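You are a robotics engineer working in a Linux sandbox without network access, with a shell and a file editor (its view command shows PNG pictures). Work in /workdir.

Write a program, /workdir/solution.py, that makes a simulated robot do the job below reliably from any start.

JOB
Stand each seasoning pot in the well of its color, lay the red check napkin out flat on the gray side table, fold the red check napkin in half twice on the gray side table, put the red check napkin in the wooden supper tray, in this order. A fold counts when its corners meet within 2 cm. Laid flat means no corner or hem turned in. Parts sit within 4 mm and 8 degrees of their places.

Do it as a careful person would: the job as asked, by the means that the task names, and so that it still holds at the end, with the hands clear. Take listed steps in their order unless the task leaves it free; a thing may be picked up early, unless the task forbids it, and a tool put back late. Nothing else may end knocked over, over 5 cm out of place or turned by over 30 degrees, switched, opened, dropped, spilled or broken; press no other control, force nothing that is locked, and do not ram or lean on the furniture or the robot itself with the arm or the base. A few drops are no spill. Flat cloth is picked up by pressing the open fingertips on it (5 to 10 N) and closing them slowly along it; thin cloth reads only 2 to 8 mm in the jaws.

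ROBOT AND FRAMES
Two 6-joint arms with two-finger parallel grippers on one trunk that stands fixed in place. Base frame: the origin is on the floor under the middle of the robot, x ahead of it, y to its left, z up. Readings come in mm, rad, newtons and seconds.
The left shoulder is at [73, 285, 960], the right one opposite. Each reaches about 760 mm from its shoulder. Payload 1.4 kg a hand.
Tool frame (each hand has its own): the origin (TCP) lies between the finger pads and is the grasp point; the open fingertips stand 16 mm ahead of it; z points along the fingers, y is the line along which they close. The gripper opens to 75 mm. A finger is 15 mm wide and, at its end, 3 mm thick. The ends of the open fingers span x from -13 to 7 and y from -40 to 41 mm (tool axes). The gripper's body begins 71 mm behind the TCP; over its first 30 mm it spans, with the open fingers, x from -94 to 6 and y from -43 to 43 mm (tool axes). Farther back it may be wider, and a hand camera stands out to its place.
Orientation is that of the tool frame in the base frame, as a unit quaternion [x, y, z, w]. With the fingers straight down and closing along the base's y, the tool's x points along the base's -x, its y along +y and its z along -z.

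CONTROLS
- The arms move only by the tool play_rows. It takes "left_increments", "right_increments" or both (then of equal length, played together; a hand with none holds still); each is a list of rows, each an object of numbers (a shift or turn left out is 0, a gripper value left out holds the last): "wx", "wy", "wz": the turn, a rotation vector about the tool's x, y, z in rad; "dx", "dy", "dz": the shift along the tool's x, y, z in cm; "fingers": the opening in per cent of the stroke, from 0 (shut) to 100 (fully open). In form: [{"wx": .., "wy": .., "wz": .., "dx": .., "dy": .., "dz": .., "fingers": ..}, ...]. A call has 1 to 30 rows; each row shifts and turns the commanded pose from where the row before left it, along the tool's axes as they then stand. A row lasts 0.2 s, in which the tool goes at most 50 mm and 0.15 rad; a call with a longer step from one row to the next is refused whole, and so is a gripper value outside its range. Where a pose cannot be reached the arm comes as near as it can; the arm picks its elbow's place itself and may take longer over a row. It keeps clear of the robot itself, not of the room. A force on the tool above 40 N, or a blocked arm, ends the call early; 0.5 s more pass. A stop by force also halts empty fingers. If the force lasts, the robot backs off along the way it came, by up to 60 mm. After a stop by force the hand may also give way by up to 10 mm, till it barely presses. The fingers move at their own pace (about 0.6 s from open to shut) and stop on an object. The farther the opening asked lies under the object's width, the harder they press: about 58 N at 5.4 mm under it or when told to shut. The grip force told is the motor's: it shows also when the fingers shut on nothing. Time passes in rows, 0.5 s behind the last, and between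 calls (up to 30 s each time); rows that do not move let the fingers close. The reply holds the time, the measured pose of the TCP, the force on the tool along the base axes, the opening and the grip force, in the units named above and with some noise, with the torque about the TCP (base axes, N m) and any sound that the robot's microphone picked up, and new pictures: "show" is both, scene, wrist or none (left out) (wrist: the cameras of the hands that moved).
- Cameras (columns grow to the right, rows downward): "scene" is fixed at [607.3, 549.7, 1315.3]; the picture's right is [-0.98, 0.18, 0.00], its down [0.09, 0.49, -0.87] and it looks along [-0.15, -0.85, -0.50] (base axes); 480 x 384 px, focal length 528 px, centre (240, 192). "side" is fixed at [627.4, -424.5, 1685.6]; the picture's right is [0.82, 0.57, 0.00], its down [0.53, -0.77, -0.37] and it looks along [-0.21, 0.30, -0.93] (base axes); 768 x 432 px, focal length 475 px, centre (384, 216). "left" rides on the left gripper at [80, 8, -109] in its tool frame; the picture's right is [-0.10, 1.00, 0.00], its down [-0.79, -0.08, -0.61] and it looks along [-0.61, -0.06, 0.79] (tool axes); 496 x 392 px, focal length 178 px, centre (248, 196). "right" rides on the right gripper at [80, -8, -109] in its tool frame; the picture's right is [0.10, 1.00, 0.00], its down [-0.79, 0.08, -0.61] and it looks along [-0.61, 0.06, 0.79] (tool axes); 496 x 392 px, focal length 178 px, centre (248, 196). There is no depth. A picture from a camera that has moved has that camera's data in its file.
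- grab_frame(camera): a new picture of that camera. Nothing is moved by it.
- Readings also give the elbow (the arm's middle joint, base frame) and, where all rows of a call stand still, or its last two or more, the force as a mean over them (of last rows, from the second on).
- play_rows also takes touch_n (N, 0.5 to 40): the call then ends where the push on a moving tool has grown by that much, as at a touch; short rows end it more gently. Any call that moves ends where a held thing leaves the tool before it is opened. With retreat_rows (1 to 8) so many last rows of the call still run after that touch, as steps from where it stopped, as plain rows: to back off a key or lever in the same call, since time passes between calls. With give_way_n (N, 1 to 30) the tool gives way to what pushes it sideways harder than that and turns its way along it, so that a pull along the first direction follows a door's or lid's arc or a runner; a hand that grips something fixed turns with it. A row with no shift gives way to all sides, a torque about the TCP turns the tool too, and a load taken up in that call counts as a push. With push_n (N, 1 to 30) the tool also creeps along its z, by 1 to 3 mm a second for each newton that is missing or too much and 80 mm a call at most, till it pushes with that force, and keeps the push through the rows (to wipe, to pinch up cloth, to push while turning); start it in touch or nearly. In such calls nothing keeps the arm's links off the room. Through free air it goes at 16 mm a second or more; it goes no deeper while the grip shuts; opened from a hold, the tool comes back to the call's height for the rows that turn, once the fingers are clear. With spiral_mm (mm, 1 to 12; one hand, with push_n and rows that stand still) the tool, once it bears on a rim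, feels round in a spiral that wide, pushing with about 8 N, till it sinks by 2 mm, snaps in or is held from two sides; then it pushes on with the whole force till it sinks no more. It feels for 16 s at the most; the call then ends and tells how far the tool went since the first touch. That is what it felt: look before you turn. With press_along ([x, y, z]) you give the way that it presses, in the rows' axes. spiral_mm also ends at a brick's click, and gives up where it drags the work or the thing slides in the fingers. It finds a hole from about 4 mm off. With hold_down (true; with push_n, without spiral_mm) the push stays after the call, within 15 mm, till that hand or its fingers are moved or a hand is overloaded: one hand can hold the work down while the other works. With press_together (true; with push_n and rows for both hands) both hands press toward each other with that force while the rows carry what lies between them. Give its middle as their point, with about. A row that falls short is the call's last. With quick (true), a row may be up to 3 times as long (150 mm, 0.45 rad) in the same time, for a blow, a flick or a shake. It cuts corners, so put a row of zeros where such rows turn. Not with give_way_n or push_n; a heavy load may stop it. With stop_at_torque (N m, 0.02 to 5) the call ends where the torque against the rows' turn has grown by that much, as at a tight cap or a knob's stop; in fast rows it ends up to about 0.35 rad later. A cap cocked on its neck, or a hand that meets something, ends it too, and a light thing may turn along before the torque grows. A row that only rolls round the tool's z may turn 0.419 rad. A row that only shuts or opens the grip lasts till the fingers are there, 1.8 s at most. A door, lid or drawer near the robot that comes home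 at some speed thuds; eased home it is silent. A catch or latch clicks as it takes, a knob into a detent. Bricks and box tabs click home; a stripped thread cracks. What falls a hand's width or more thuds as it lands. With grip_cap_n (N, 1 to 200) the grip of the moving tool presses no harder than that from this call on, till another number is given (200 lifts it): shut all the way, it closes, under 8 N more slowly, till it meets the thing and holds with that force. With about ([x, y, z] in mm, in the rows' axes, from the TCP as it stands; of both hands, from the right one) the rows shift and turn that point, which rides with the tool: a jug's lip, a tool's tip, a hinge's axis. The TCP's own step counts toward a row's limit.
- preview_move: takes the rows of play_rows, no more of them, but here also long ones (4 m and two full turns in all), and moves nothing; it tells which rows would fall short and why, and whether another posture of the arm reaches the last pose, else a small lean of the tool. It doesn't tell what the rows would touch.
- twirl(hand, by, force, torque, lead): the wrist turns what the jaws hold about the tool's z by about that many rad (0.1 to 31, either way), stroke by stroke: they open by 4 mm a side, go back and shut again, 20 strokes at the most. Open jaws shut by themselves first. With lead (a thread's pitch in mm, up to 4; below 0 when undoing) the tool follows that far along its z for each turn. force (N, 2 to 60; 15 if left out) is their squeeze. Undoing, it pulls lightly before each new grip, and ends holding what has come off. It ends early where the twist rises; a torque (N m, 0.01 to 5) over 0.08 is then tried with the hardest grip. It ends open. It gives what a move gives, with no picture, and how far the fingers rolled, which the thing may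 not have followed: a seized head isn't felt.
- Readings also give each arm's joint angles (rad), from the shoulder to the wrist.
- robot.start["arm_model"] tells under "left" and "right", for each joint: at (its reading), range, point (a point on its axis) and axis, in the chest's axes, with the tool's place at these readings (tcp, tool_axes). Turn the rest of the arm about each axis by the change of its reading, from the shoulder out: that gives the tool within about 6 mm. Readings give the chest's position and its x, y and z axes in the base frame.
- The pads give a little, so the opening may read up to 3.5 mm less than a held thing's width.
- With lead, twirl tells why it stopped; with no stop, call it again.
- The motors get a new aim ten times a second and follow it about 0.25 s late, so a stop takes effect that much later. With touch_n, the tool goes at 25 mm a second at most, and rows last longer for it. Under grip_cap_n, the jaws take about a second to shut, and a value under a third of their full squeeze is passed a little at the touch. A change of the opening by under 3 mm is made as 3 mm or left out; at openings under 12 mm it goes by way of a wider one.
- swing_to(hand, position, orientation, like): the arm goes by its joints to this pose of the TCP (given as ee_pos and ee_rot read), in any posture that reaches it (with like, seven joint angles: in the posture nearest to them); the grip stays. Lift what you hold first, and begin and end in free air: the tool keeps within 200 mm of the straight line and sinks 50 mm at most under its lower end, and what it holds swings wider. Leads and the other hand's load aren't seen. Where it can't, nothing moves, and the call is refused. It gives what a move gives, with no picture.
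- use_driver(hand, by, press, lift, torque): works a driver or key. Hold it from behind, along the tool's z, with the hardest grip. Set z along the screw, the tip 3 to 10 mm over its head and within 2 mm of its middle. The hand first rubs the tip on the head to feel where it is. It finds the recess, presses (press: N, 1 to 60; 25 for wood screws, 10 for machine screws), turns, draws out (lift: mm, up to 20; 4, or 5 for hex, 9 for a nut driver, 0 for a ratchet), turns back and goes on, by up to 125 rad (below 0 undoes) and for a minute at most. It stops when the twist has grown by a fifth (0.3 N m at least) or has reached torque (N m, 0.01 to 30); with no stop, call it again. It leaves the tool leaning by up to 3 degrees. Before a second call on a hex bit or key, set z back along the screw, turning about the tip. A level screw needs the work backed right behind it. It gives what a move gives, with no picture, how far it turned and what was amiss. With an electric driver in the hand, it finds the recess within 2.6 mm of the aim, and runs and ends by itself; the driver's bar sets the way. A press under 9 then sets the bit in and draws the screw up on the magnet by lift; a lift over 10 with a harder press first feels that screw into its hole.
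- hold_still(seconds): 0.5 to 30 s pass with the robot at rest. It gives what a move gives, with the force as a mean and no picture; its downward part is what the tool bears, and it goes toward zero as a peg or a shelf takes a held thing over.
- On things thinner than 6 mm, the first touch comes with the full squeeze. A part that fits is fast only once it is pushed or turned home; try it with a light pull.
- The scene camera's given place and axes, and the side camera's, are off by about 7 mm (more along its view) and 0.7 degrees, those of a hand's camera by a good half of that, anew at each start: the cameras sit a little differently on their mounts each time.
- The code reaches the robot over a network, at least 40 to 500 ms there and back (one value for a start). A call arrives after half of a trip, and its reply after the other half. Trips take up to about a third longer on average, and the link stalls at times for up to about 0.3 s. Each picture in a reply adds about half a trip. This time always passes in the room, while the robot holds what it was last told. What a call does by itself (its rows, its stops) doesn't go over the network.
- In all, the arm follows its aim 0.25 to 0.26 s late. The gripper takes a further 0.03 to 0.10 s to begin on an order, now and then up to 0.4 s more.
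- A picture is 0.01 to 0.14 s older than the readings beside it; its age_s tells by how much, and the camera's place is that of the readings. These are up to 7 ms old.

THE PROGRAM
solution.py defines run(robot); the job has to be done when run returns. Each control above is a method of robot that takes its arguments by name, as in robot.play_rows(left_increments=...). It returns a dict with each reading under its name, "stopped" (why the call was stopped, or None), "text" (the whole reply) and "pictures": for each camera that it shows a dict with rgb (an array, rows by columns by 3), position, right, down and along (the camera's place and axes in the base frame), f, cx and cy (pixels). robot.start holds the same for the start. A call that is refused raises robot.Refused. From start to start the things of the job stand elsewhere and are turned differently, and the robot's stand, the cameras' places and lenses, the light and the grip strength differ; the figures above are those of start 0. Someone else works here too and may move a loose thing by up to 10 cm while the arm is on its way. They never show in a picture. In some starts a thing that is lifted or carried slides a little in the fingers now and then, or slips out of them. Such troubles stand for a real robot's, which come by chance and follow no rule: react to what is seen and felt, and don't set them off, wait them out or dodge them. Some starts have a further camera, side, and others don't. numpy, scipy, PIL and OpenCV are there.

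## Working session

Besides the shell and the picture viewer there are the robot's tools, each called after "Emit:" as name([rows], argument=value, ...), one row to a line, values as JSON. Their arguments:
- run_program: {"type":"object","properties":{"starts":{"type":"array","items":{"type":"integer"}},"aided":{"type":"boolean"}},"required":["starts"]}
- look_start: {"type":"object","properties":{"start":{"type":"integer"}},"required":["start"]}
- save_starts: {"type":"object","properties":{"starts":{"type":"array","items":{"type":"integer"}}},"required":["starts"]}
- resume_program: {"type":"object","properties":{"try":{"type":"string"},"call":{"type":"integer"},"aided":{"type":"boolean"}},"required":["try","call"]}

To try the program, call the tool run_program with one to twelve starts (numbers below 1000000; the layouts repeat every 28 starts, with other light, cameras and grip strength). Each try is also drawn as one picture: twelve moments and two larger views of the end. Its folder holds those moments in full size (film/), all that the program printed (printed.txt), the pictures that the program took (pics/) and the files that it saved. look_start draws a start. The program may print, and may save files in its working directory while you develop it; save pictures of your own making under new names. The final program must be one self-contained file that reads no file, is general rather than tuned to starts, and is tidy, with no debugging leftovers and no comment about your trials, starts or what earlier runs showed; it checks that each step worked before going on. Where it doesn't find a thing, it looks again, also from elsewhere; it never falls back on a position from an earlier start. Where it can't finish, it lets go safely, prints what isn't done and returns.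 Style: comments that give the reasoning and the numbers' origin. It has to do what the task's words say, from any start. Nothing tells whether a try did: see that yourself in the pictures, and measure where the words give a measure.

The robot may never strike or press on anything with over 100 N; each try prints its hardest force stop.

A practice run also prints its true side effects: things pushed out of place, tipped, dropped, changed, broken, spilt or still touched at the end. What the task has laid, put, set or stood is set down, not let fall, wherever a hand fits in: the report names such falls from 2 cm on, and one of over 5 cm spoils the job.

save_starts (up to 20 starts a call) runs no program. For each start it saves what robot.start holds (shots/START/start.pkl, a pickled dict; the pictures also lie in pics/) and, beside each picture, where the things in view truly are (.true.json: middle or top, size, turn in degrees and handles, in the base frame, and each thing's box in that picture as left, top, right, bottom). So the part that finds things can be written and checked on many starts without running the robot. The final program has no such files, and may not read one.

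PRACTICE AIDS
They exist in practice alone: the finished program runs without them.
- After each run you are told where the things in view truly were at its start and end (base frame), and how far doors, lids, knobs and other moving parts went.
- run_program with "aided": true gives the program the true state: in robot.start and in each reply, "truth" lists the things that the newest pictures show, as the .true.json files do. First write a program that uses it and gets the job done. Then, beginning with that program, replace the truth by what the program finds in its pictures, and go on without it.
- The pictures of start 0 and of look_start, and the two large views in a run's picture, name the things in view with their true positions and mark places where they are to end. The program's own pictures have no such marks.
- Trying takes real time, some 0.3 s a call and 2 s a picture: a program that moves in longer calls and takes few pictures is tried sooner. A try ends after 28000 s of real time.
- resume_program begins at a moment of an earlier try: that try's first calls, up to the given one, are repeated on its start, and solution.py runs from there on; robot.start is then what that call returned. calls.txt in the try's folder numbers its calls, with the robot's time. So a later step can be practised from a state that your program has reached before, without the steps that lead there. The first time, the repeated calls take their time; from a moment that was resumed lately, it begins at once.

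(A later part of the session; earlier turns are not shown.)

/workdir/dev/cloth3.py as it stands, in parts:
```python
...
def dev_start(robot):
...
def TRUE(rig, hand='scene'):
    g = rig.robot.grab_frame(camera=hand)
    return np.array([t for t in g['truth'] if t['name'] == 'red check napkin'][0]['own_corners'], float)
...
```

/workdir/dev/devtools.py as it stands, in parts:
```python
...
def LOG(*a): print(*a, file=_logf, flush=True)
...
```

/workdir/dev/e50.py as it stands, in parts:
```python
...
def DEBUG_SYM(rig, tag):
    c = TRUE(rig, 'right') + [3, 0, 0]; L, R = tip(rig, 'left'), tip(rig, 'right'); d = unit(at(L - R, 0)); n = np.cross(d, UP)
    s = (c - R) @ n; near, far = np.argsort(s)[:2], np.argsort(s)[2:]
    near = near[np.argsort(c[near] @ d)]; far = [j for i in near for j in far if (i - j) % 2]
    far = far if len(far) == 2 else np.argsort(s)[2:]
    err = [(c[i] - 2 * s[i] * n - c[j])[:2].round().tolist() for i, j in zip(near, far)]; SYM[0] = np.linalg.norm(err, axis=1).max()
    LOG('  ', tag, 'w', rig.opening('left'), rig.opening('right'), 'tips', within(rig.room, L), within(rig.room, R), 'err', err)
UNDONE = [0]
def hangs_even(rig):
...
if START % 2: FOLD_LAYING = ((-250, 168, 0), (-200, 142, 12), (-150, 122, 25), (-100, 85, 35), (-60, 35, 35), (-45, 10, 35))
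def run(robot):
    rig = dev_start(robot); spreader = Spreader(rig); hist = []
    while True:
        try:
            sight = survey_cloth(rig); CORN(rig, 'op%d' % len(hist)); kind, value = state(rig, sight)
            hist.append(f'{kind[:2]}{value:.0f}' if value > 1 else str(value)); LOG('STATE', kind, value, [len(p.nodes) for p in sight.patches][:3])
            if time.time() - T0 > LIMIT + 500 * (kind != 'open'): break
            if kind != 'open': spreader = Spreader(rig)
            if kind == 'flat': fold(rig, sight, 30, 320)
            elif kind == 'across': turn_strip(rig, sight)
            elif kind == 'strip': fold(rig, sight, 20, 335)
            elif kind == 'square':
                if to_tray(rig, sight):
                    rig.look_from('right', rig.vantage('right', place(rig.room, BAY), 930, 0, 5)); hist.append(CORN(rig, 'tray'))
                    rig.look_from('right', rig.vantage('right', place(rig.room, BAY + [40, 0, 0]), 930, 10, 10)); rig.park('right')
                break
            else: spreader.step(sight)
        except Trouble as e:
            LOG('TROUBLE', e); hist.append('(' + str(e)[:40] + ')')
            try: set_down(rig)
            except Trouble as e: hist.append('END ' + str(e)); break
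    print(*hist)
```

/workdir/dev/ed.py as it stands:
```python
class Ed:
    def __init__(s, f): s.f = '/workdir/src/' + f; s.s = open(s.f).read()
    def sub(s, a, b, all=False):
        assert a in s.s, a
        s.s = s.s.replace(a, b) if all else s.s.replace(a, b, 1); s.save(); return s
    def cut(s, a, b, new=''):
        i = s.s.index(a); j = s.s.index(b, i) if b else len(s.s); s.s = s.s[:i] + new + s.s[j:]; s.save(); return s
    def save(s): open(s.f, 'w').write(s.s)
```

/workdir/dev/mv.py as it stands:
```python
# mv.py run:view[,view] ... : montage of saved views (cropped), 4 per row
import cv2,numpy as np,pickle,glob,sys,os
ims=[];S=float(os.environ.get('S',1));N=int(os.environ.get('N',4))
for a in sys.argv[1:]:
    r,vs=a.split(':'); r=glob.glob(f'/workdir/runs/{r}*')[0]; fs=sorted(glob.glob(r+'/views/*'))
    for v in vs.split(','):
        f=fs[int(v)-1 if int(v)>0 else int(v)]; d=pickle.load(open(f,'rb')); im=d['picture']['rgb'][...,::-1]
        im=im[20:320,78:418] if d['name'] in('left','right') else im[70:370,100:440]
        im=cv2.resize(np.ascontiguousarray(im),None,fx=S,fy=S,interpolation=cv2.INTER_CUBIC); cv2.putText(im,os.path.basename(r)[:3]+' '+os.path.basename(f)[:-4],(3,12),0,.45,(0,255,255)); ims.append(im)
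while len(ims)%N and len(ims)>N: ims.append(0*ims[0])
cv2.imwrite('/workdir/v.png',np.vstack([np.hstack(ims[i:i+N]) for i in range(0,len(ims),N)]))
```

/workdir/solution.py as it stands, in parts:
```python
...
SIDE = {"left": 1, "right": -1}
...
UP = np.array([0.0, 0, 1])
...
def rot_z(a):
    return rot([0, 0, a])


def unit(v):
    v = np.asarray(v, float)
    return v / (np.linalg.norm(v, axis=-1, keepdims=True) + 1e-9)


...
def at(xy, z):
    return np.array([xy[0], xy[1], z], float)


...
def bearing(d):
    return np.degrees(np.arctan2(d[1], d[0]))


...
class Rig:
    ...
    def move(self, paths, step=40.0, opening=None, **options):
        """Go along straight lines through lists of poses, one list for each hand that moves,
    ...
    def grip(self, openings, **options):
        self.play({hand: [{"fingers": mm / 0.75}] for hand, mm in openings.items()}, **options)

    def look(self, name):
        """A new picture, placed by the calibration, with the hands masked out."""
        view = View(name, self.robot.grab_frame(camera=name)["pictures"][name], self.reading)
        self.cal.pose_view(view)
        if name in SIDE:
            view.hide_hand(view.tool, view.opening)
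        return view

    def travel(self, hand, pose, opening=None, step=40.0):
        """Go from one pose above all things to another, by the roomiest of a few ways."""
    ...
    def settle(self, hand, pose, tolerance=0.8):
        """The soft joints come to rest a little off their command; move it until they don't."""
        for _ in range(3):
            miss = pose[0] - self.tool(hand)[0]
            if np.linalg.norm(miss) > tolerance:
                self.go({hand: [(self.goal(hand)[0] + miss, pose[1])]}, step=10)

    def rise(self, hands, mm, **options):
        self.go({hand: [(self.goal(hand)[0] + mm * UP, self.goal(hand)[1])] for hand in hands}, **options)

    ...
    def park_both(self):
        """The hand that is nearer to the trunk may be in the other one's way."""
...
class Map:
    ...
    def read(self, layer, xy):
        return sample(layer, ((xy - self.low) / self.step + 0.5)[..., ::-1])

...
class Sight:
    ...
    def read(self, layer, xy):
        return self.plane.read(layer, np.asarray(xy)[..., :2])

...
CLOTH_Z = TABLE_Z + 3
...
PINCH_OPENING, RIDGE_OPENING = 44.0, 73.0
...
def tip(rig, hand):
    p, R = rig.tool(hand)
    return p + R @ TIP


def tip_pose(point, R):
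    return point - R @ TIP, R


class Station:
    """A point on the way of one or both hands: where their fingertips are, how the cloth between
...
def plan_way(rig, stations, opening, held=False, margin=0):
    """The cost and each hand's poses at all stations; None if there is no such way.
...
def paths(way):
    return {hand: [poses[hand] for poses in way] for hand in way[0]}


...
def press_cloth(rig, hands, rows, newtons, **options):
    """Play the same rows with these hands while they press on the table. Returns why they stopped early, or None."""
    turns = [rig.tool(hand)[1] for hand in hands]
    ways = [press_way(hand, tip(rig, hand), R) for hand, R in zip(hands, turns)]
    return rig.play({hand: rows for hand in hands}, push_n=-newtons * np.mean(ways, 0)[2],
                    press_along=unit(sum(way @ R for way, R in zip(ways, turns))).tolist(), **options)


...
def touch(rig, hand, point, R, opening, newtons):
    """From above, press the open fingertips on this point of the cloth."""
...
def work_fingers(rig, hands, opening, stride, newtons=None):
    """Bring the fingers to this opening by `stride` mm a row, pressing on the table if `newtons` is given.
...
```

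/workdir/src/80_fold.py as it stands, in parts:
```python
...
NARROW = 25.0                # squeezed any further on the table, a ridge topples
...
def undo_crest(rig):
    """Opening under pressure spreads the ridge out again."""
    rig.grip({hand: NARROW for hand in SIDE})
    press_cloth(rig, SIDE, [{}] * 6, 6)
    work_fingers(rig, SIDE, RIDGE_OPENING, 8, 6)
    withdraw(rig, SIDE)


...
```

Emit:
resume_program(try="083_start108", call=370, aided=true)

```text
start 108: the program ran to its end; ended at 693 s after 58 calls; force stops 0; side effects: none; picture: runs/113_start108/film.png
truly, at the start (base frame, mm): white seasoning pot middle [388.0, -359.0, 768.0], turned -174.0 degrees; black seasoning pot middle [417.0, -159.0, 768.0], turned 23.0 degrees; red seasoning pot middle [397.0, -442.0, 768.0], turned -106.0 degrees; green seasoning pot middle [351.0, -240.0, 768.0], turned 18.0 degrees; red check napkin middle [528.0, 26.0, 759.0], its own corners [[471.0, 19.0, 745.0], [530.0, -49.0, 741.0], [580.0, -23.0, 745.0], [505.0, 168.0, 742.0]], 23% lying open; gray side table top [535.0, 115.0, 740.0], turned -90.0 degrees; wooden supper tray top [607.0, -330.0, 745.0], turned -90.0 degrees; wooden supper tray middle [580.0, -330.0, 752.0], turned -90.0 degrees; piston ring middle [470.0, 220.0, 744.0], turned -90.0 degrees; hand wheel middle [397.0, 335.0, 747.0], turned -90.0 degrees; roll of ground lamb middle [560.0, 217.0, 777.0], turned -90.0 degrees; piston middle [475.0, 305.0, 757.0], turned -90.0 degrees; small ceramic coaster middle [560.0, 217.0, 743.0], turned 0.0 degrees; stuffer barrel middle [560.0, 299.0, 782.0], turned -90.0 degrees; stuffing nozzle middle [400.0, 432.0, 750.0], turned 0.0 degrees
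truly, at the end (base frame, mm): white seasoning pot middle [469.0, -249.0, 774.0], turned 171.0 degrees; black seasoning pot middle [469.0, -302.0, 774.0], turned 23.0 degrees; red seasoning pot middle [470.0, -356.0, 774.0], turned -31.0 degrees; green seasoning pot middle [470.0, -411.0, 774.0], turned 18.0 degrees; red check napkin middle [519.0, 0.0, 743.0], its own corners [[379.0, -78.0, 741.0], [664.0, -52.0, 741.0], [670.0, -50.0, 741.0], [388.0, -86.0, 745.0]], 49% lying open; gray side table top [535.0, 115.0, 740.0], turned -90.0 degrees; wooden supper tray top [607.0, -330.0, 745.0], turned -90.0 degrees; hand wheel middle [397.0, 335.0, 747.0], turned -90.0 degrees; stuffing nozzle middle [400.0, 432.0, 750.0], turned 0.0 degrees; piston middle [475.0, 305.0, 757.0], turned -90.0 degrees; spindle middle [405.0, 540.0, 784.0], turned 0.0 degrees; piston ring middle [470.0, 220.0, 744.0], turned -90.0 degrees; spindle holder middle [405.0, 540.0, 755.0], turned -90.0 degrees; stuffer barrel middle [560.0, 299.0, 782.0], turned -90.0 degrees; stuffer base middle [523.0, 435.0, 820.0], turned -90.0 degrees; roll of ground lamb middle [560.0, 217.0, 777.0], turned -90.0 degrees
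st7 0.49
```

```bash
cd /workdir; d=$(ls -d runs/* | tail -1); echo $d; cut -c1-230 $d/log.txt
```

```text
runs/113_start108
CLOTH
NAP op0 view 4 [[-219, 259, 741], [62, 264, 741], [66, 258, 741], [-222, 256, 745]] 0.48 756.0 sides [6, 281, 7, 288] t 618.9 real 16 call 0
STATE strip 7.211102550927978 [171]
OP fold [[-59.0, 390.0], [-64.0, 275.0]] (47, [[(-77, 36), (-90, 20), (-93, 26)], [(88, 36), (90, 52), (87, 39)]])
   close left [-4.6  1.2] 0.19
   pressed left [-63.6 390.1] (-77, 38) [ 0.3 -1.9 -6.1] tilts [0.1] [0.04, 0.08, -0.04]
   close right [-2.8 10. ] 0.11
   pressed right [-66.7 275.3] (88, 37) [2.6 3.2 1.8] tilts [-0.2] [-0.1, -0.07, -0.07]
   pressed w 72.0 71.9 tips [-63.4 388.  736.9] [-64.1 278.5 744.8] err [[9.0, -14.0], [14.0, -9.0]]
   ridge w 23.0 23.3 tips [-60.1 385.  735.7] [-61.  282.2 744.9] err [[4.0, -12.0], [9.0, -9.0]]
   shut w 2.6 3.0 tips [-59.2 387.1 748.3] [-62.7 277.4 746.6] err [[-8.0, -23.0], [6.0, -17.0]]
NAP crest view 8 [[-189, 257, 741], [47, 268, 741], [51, 267, 741], [-181, 250, 745]] 0.39 773.0 sides [11, 236, 4, 233] t 660.2 real 102 call 0
OP undo
NAP op1 view 12 [[-206, 252, 741], [79, 278, 741], [85, 280, 741], [-197, 244, 745]] 0.49 755.0 sides [13, 286, 6, 284] t 693.1 real 137 call 0
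STATE open 0.49 [93, 69]
```

```bash
cd /workdir; S=1.5 N=3 python3 dev/mv.py 113:5,6,7,8,10,11
```

```text
(no output)
```

View /workdir/v.png

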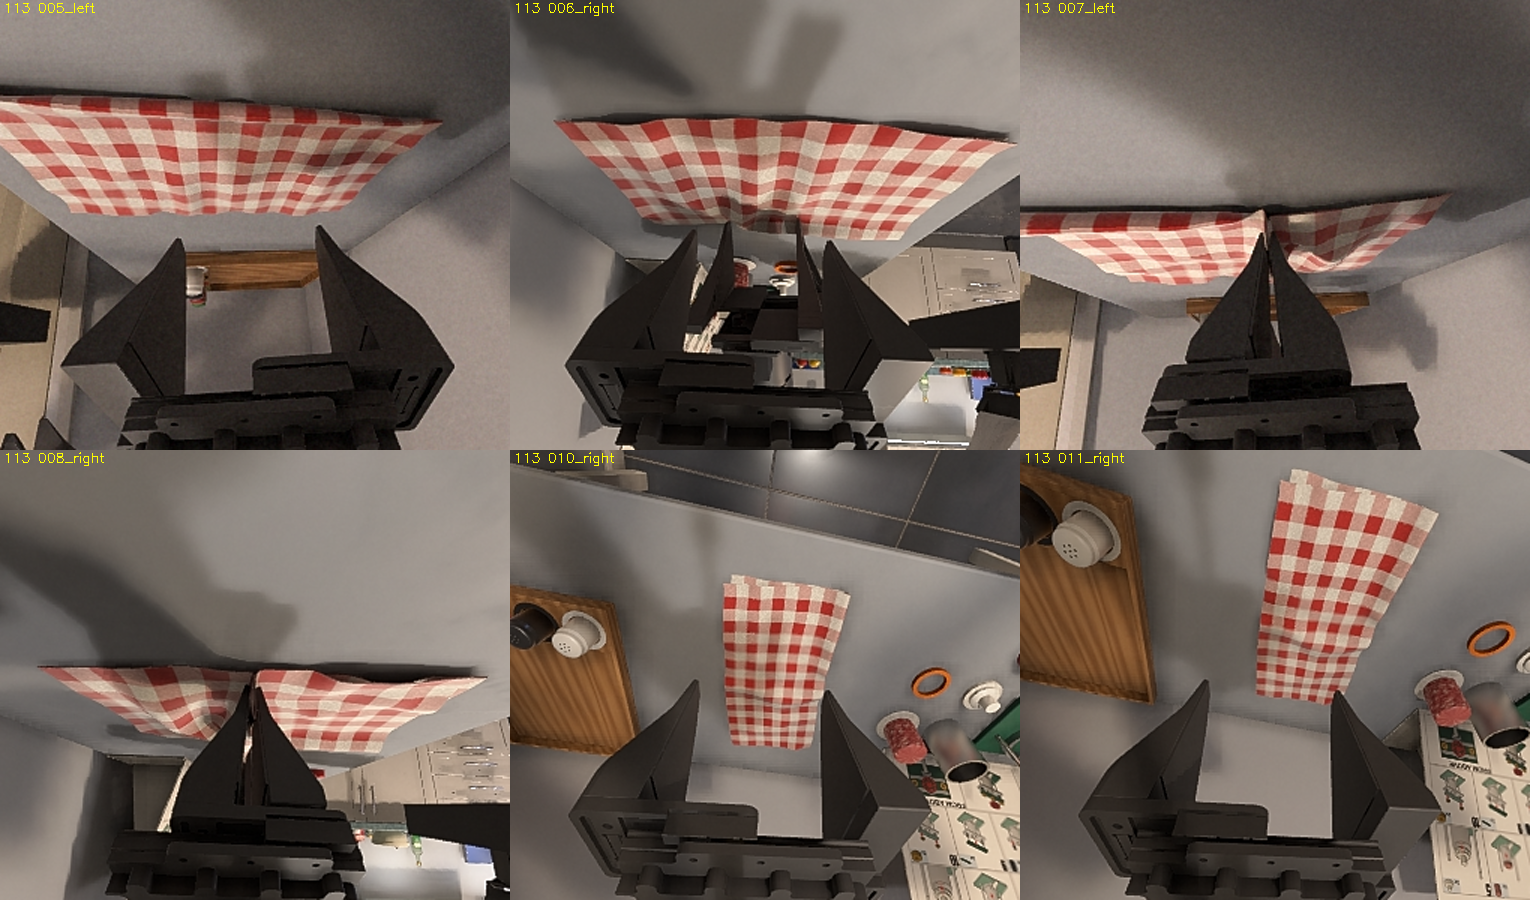

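```bash
cd /workdir/dev; python3 - <<'E'
from ed import Ed
Ed('80_fold.py').sub('''    rig.grip({hand: NARROW for hand in SIDE})
    press_cloth(rig, SIDE, [{}] * 6, 6)
    work_fingers(rig, SIDE, RIDGE_OPENING, 8, 6)''', '''    press_cloth(rig, SIDE, [{}] * 6, 6)
    work_fingers(rig, SIDE, RIDGE_OPENING, 8, 6)''')
s = open('e50.py').read(); s = s[:s.index('UNDONE = ')]
open('e51.py', 'w').write(s + '''
def run(robot):
    rig = dev_start(robot); rig.park_both()
    for bias in eval(open('/workdir/cache/specs').read()):
        c = TRUE(rig, 'scene' ) + [3, 0, 0]; near, far = (c[0] + c[3]) / 2, (c[1] + c[2]) / 2; d = unit(at(far - near, 0)); n = np.cross(UP, d)
        R = at((near + far) / 2 + bias * d + 22 * n, CLOTH_Z); tips = {'left': R + 108 * n, 'right': R}
        way = plan_way(rig, [Station(tips, rot_z(np.radians(bearing(n))), 20, {hand: 50 * UP for hand in SIDE})], RIDGE_OPENING)[1]
        turns = {h: R for h, (p, R) in way[0].items()}; LOG('BIAS', bias, round(bearing(d), 1), np.linalg.norm(c - np.roll(c, 1, 0), axis=1))
        for h, R in turns.items():
            rig.travel(h, tip_pose(tips[h] + 70 * UP, R), opening=73); touch(rig, h, tips[h], R, 73, 8)
        DEBUG_SYM(rig, 'pressed'); rig.look('left'); rig.look('right')
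        work_fingers(rig, SIDE, NARROW, 8, 8); DEBUG_SYM(rig, 'ridge')
        crests = {h: tip_pose(at(tip(rig, h), CLOTH_Z + 5) + 2 * SIDE[h] * n, R) for h, R in turns.items()}
        rig.move(paths([crests]), step=10)
        for h in SIDE: rig.settle(h, crests[h], 1)
        work_fingers(rig, SIDE, 0, 5); DEBUG_SYM(rig, 'shut')
        rig.rise(SIDE, 35, step=12); DEBUG_SYM(rig, 'up'); rig.look('left'); rig.look('right')
        rig.rise(SIDE, -33, step=12)
        press_cloth(rig, SIDE, [{}] * 6, 6); work_fingers(rig, SIDE, 75, 8, 6); rig.rise(SIDE, 60, step=20)
''')
E
cd ..; sed -i "s/    rig.rise(SIDE, 35, step=12); DEBUG_SYM(rig, 'up'); rig.look/    rig.look/; /rig.rise(SIDE, -33/d" dev/e51.py; echo "[-8,8,-4,4,0,12,-12]" > cache/specs; python3 dev/build.py dev/devtools.py dev/cloth3.py dev/e51.py; tail -20 solution.py
```

```text
    err = [(c[i] - 2 * s[i] * n - c[j])[:2].round().tolist() for i, j in zip(near, far)]; SYM[0] = np.linalg.norm(err, axis=1).max()
    LOG('  ', tag, 'w', rig.opening('left'), rig.opening('right'), 'tips', within(rig.room, L), within(rig.room, R), 'err', err)

def run(robot):
    rig = dev_start(robot); rig.park_both()
    for bias in eval(open('/workdir/cache/specs').read()):
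        c = TRUE(rig, 'scene' ) + [3, 0, 0]; near, far = (c[0] + c[3]) / 2, (c[1] + c[2]) / 2; d = unit(at(far - near, 0)); n = np.cross(UP, d)
        R = at((near + far) / 2 + bias * d + 22 * n, CLOTH_Z); tips = {'left': R + 108 * n, 'right': R}
        way = plan_way(rig, [Station(tips, rot_z(np.radians(bearing(n))), 20, {hand: 50 * UP for hand in SIDE})], RIDGE_OPENING)[1]
        turns = {h: R for h, (p, R) in way[0].items()}; LOG('BIAS', bias, round(bearing(d), 1), np.linalg.norm(c - np.roll(c, 1, 0), axis=1))
        for h, R in turns.items():
            rig.travel(h, tip_pose(tips[h] + 70 * UP, R), opening=73); touch(rig, h, tips[h], R, 73, 8)
        DEBUG_SYM(rig, 'pressed'); rig.look('left'); rig.look('right')
        work_fingers(rig, SIDE, NARROW, 8, 8); DEBUG_SYM(rig, 'ridge')
        crests = {h: tip_pose(at(tip(rig, h), CLOTH_Z + 5) + 2 * SIDE[h] * n, R) for h, R in turns.items()}
        rig.move(paths([crests]), step=10)
        for h in SIDE: rig.settle(h, crests[h], 1)
        work_fingers(rig, SIDE, 0, 5); DEBUG_SYM(rig, 'shut')
        rig.look('left'); rig.look('right')
        press_cloth(rig, SIDE, [{}] * 6, 6); work_fingers(rig, SIDE, 75, 8, 6); rig.rise(SIDE, 60, step=20)
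```

Emit:
resume_program(try="083_start108", call=370, aided=true)

```text
start 108: the program ran to its end; ended at 955 s after 245 calls; force stops 0; side effects: none; picture: runs/114_start108/film.png
truly, at the start (base frame, mm): white seasoning pot middle [388.0, -359.0, 768.0], turned -174.0 degrees; black seasoning pot middle [417.0, -159.0, 768.0], turned 23.0 degrees; red seasoning pot middle [397.0, -442.0, 768.0], turned -106.0 degrees; green seasoning pot middle [351.0, -240.0, 768.0], turned 18.0 degrees; red check napkin middle [528.0, 26.0, 759.0], its own corners [[471.0, 19.0, 745.0], [530.0, -49.0, 741.0], [580.0, -23.0, 745.0], [505.0, 168.0, 742.0]], 23% lying open; gray side table top [535.0, 115.0, 740.0], turned -90.0 degrees; wooden supper tray top [607.0, -330.0, 745.0], turned -90.0 degrees; wooden supper tray middle [580.0, -330.0, 752.0], turned -90.0 degrees; piston ring middle [470.0, 220.0, 744.0], turned -90.0 degrees; hand wheel middle [397.0, 335.0, 747.0], turned -90.0 degrees; roll of ground lamb middle [560.0, 217.0, 777.0], turned -90.0 degrees; piston middle [475.0, 305.0, 757.0], turned -90.0 degrees; small ceramic coaster middle [560.0, 217.0, 743.0], turned 0.0 degrees; stuffer barrel middle [560.0, 299.0, 782.0], turned -90.0 degrees; stuffing nozzle middle [400.0, 432.0, 750.0], turned 0.0 degrees
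truly, at the end (base frame, mm): black seasoning pot middle [469.0, -302.0, 774.0], turned 23.0 degrees; red seasoning pot middle [470.0, -356.0, 774.0], turned -31.0 degrees; green seasoning pot middle [470.0, -411.0, 774.0], turned 18.0 degrees; red check napkin middle [548.0, -19.0, 744.0], its own corners [[435.0, -116.0, 741.0], [692.0, -64.0, 741.0], [659.0, -96.0, 741.0], [448.0, -115.0, 744.0]], 47% lying open; gray side table top [535.0, 115.0, 740.0], turned -90.0 degrees; wooden supper tray top [607.0, -330.0, 745.0], turned -90.0 degrees; roll of ground lamb middle [560.0, 217.0, 777.0], turned -90.0 degrees; small ceramic coaster middle [560.0, 217.0, 743.0], turned 0.0 degrees; piston ring middle [470.0, 220.0, 744.0], turned -90.0 degrees; wooden supper tray middle [580.0, -330.0, 752.0], turned -90.0 degrees; stuffer barrel middle [560.0, 299.0, 782.0], turned -90.0 degrees; piston middle [475.0, 305.0, 757.0], turned -90.0 degrees; hand wheel middle [397.0, 335.0, 747.0], turned -90.0 degrees; stuffer base middle [523.0, 435.0, 820.0], turned -90.0 degrees; leaflet middle [679.0, 435.0, 887.0], turned -90.0 degrees; stuffing nozzle middle [400.0, 432.0, 750.0], turned 0.0 degrees
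```

```bash
cd /workdir; d=$(ls -d runs/* | tail -1); echo $d; grep -v 'pressed [lr]' $d/log.txt | cut -c1-230
```

```text
runs/114_start108
CLOTH
BIAS -8 0.7 [  5.8 281.    7.2 288. ]
   pressed w 72.0 71.9 tips [-82.5 387.  736.3] [-79.3 283.9 744.8] err [[-10.0, 5.0], [-11.0, 11.0]]
   ridge w 23.2 23.0 tips [-79.7 384.2 736.1] [-76.1 287.7 744.3] err [[-17.0, 6.0], [-18.0, -1.0]]
   shut w 2.2 8.3 tips [-80.2 386.2 748.1] [-79.4 281.5 746.8] err [[-21.0, 2.0], [-16.0, 14.0]]
BIAS 8 3.2 [  5.  271.8  12.6 270.2]
   pressed w 72.0 71.9 tips [-53.8 385.7 736.5] [-46.  282.7 745.1] err [[15.0, -10.0], [19.0, 4.0]]
   ridge w 25.9 25.7 tips [-51.2 382.5 735.7] [-42.8 285.2 744.2] err [[8.0, -12.0], [15.0, 5.0]]
   shut w 4.2 8.5 tips [-51.  383.9 748.8] [-45.  281.7 746.9] err [[10.0, -23.0], [18.0, -4.0]]
BIAS -4 8.4 [  5.2 269.9  14.3 263. ]
   pressed w 71.6 71.9 tips [-62.  379.7 735.4] [-45.2 280.2 745.1] err [[-8.0, -2.0], [-4.0, 12.0]]
   ridge w 22.7 25.0 tips [-59.6 377.9 734.9] [-43.5 282.2 744.4] err [[-16.0, -7.0], [-6.0, 10.0]]
   shut w 5.2 2.9 tips [-59.  380.2 749.2] [-43.5 276.5 746.9] err [[0.0, 21.0], [-7.0, 7.0]]
BIAS 4 6.0 [  6.4 269.3  17.5 253.8]
   pressed w 71.8 71.9 tips [-40.2 377.2 736.3] [-31.5 276.1 745.2] err [[8.0, 4.0], [5.0, -10.0]]
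   ridge w 22.8 22.9 tips [-38.4 374.2 736.2] [-28.5 279.3 745.1] err [[9.0, 12.0], [3.0, -2.0]]
   shut w 2.8 3.2 tips [-36.7 376.  749.3] [-29.  276.7 746.6] err [[1.0, -2.0], [14.0, 15.0]]
BIAS 0 6.1 [  6.2 253.4  20.6 233.6]
   pressed w 71.6 71.8 tips [-39.1 369.9 736.6] [-27.9 265.8 745.3] err [[-2.0, -7.0], [6.0, 10.0]]
   ridge w 24.8 24.7 tips [-35.  366.4 736. ] [-26.  267.8 745.1] err [[-8.0, -8.0], [4.0, 10.0]]
   shut w 2.3 2.8 tips [-34.3 367.6 749.5] [-27.7 262.4 746.9] err [[8.0, 11.0], [-6.0, -8.0]]
BIAS 12 7.0 [  8.5 240.9  23.4 215.9]
   pressed w 72.0 72.0 tips [-25.7 365.6 737. ] [ -9.1 262.5 744.9] err [[31.0, 20.0], [24.0, 5.0]]
   ridge w 25.2 25.0 tips [-24.2 363.3 736.3] [ -8.8 264.8 744.2] err [[7.0, -16.0], [34.0, 9.0]]
   shut w 2.6 2.8 tips [-23.6 364.3 748. ] [ -9.9 260.5 746.6] err [[42.0, 8.0], [-1.0, -20.0]]
BIAS -12 6.4 [ 11.9 246.9  50.2 192.4]
   pressed w 72.0 72.0 tips [-46.4 355.4 737.7] [-36.5 251.3 744.8] err [[-9.0, 8.0], [-39.0, -15.0]]
   ridge w 25.2 22.9 tips [-45.  352.5 736.5] [-40.2 254.4 744.2] err [[-40.0, -3.0], [-67.0, -32.0]]
   STOP ['left', 'right'] stopped in row 4 (left hand): the held thing left the tool; the commanded pose is now the  936.2
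   shut w 1.8 1.9 tips [-45.3 354.4 749.6] [-38.9 251.1 748.4] err [[-70.0, -44.0], [-47.0, -10.0]]
```

```bash
cd /workdir; wc -l src/*.py dev/e50.py dev/devtools.py dev/cloth3.py; cat src/80_fold.py
```

```text
   195 src/10_geometry.py
   101 src/20_view.py
   232 src/30_calib.py
   245 src/40_rig.py
   167 src/50_potsight.py
   182 src/55_pots.py
   192 src/60_clothsight.py
   292 src/70_clothmoves.py
   275 src/75_spread.py
   142 src/80_fold.py
    46 dev/e50.py
    53 dev/devtools.py
    45 dev/cloth3.py
  2167 total


# --------------------------------------------------------- folding the napkin
# Fingers that close across the line of a fold raise a ridge on it. Lifted by that, the napkin hangs in two
# equal halves. It is laid down with the crease ahead, along this way (x, height, tilt of the fingers).
FOLD_LAYING = ((-278, 170, 0), (-278, 70, 18), (-240, 45, 35), (-160, 22, 35), (-65, 10, 35))
STRIP_MIDDLE = (-110, 348)   # where both hands reach the middle of the strip from its sides
NARROW = 25.0                # squeezed any further on the table, a ridge topples


def crease_points(sight, inset):
    """Points for the two hands on the line that halves the napkin between near and far."""
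    patch, tips = sight.patches[0], {}
    (middle, left), (_, ahead) = patch.frame(90), patch.frame(0)
    centre, steps = patch.around(middle, 5)
    for hand, sign in SIDE.items():
        index = middle + sign * left * (sight.reach(centre, sign * left @ steps) - inset) / CHECK
        # A lower layer may stand out at one end.
        far, near = (sight.reach(patch.around(index + (CHECKS / 2 - 1) * way)[0], way @ steps) for way in (ahead, -ahead))
        tips[hand] = at(patch.around(index + ahead * (far - near) / 2 / CHECK)[0], CLOTH_Z)
    return tips


def crease_stations(rig, tips, y):
    """The way from these points up, and down again with the crease's middle at y."""
    middle, chord = (tips["left"] + tips["right"]) / 2, tips["left"] - tips["right"]
    line, across = bearing(chord), 90 + np.degrees(rig.room[2])

    def station(point, line, tilt):
        frame = rot(np.radians(tilt) * towards(line)) @ rot_z(np.radians(line))
        return Station({hand: point + SIDE[hand] * np.linalg.norm(chord) / 2 * towards(line) for hand in SIDE}, frame, 6)

    down = [(place(rig.room, [x, y, CLOTH_Z + z]), across, tilt) for x, z, tilt in FOLD_LAYING]
    top = at(middle, down[0][0][2])
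    up = [(middle + 70 * UP, line, 0), (top, line, 0), ((top + down[0][0]) / 2, (line + across) / 2, 0)]
    return [station(*step) for step in up + down]


def take_crest(rig, sight, tips, turns):
    """Raise one ridge between both pairs of fingers, and shut them on it just above the table. True if both hold it."""
    along = unit(tips["left"] - tips["right"])
    across, tips = np.cross(along, UP), dict(tips)
    for hand, R in turns.items():
        rig.travel(hand, tip_pose(tips[hand] + 70 * UP, R), opening=RIDGE_OPENING)
        # Along the ridge the place matters little, and a slanting view misjudges it.
        shift, misfit = sight.shift_in(rig.look(hand), tips[hand])
        LOG('   close', hand, shift[:2], round(misfit, 2))
        tips[hand] = tips[hand] + (misfit < 0.25) * (shift @ across) * across
        touch(rig, hand, tips[hand], R, RIDGE_OPENING, 8)
    DEBUG_SYM(rig, 'pressed')
    work_fingers(rig, SIDE, NARROW, 8, 8)
    DEBUG_SYM(rig, 'ridge')
    crests = {}
    for hand, R in turns.items():
        point = tip(rig, hand)   # pressed fingers creep towards each other
        crests[hand] = tip_pose(at(point + (tips[hand] - point) @ along * along / 2, CLOTH_Z + 5), R)
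    rig.move(paths([crests]), step=10)
    for hand in SIDE:
        rig.settle(hand, crests[hand], 1)
    work_fingers(rig, SIDE, 0, 5)
    DEBUG_SYM(rig, 'shut')
    # A flat crest may stand between the pads like a strut, and keep them from the layers below it.
    for hand, R in turns.items():
        for tilt in (8, -12):
            if rig.opening(hand) > 5:
                point = rig.goal(hand)[0] + rig.goal(hand)[1] @ TIP
                rig.grip({hand: 15})
                rig.move({hand: [tip_pose(point, rot(np.radians(tilt) * along) @ R)]}, step=10)
                work_fingers(rig, [hand], 0, 5)
                rig.move({hand: [tip_pose(point, R)]}, step=10)
                DEBUG_SYM(rig, 'again')
    return all(0.4 < rig.opening(hand) < 5 for hand in SIDE)


def undo_crest(rig):
    """Opening under pressure spreads the ridge out again."""
    press_cloth(rig, SIDE, [{}] * 6, 6)
    work_fingers(rig, SIDE, RIDGE_OPENING, 8, 6)
    withdraw(rig, SIDE)


def fold(rig, sight, inset, y):
    """Fold the napkin between near and far, held this far from its sides, and lay it down at y."""
    tips = crease_points(sight, inset)
    first = Station(tips, rot_z(np.radians(bearing(tips["left"] - tips["right"]))), 20, {hand: 50 * UP for hand in SIDE})
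    plan = plan_way(rig, [first] + crease_stations(rig, tips, y), RIDGE_OPENING)
    LOG('OP fold', [within(rig.room, p)[:2].round().tolist() for p in tips.values()], plan and (round(plan[0]), [[ANGLES(p[h][1]) for p in plan[1][::4]] for h in SIDE]))
    if not plan:
        return False
    way = take_crest(rig, sight, tips, {hand: R for hand, (_, R) in plan[1][0].items()}) and hangs_even(rig) and held_way(
        rig, crease_stations(rig, {hand: at(tip(rig, hand), CLOTH_Z) for hand in SIDE}, y), 20)
    if not way:
        LOG('OP undo')
        undo_crest(rig)
        return False
    follow(rig, way[:4], step=15)
    DEBUG_LOOK(rig, 'hang')
    follow(rig, way[4:], step=12)
    DEBUG_LOOK(rig, 'low')
    let_go(rig, SIDE, 16)
    return True


def turn_strip(rig, sight):
    """Bring the once folded napkin's length in line with the table's depth, by its leading corners."""
    patch = sight.patches[0]
    middle, left = patch.frame(90)
    centre, steps = patch.around(middle, 5)
    lengthwise = left if patch.steps_across(left) > 13 else -patch.frame(0)[1]
    line = bearing(lengthwise @ steps) % 360
    LOG('OP turn', round(line))
    return swivel(rig, sight, [line + 45, line + 25], at(centre, CLOTH_Z), 180 + np.degrees(rig.room[2]) - line,
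                  place(rig.room, at(STRIP_MIDDLE, CLOTH_Z)))


def to_tray(rig, sight, bite=35.0):
    """Take the folded napkin by the middle of its last crease, and draw it over the rim into the tray.
    It stays low, so that its layers keep their hold on each other."""
    hand, patch, opening = "right", sight.patches[0], bite + 10
    middle, ahead = patch.frame(0)
    out, centre = unit(at(ahead @ patch.around(middle, 3)[1], 0)), at(sight.points.mean(0), CLOTH_Z + 1)
    start = centre + (sight.reach(centre, out) - bite + opening / 2) * out
    (x, y, _), first = within(rig.cal.tray, start), bearing(out) - np.degrees(rig.cal.tray[2])
    # Each step has x, y, height, the way that the crease faces and the fingers' tilt.
    steps = [(x + 15, y, 12, first, 12), ((x + BAY[0]) / 2 + 15, y - 35, 12, -35, 25), (BAY[0], max(y - 100, 200), 15, -70, 25)]
    steps += [(BAY[0], y, z, -90, tilt) for y, z, tilt in ((165, 22, 25), (130, 34, 25), (70, 34, 25), (0, 26, 25), (-50, 18, 18), (-66, 12, 18))]
    stations = [Station({hand: place(rig.cal.tray, [x, y, CLOTH_Z + z])},
                        rot_z(np.radians(heading) + rig.cal.tray[2]) @ rot_y(np.radians(tilt)) @ rot_z(np.pi / 2), 5)
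                for x, y, z, heading, tilt in steps]
    plan = plan_way(rig, [Station({hand: start}, rot_z(np.radians(bearing(out) + 90)), 100, {hand: 50 * UP})] + stations, opening)
    LOG('OP tray', x, y, first, plan and (round(plan[0]), [ANGLES(p[hand][1]) for p in plan[1]]))
    if not plan:
        return False
    R = plan[1][0][hand][1]
    rig.travel(hand, tip_pose(start + 70 * UP, R), opening=opening)
    touch(rig, hand, start, R, opening, 6)
    work_fingers(rig, [hand], 0, 8, 6)
    LOG('   w', rig.opening(hand))
    if holds_cloth(rig, hand):
        follow(rig, plan[1][1:], step=12)
    let_go(rig, [hand], 24)
    return True
```

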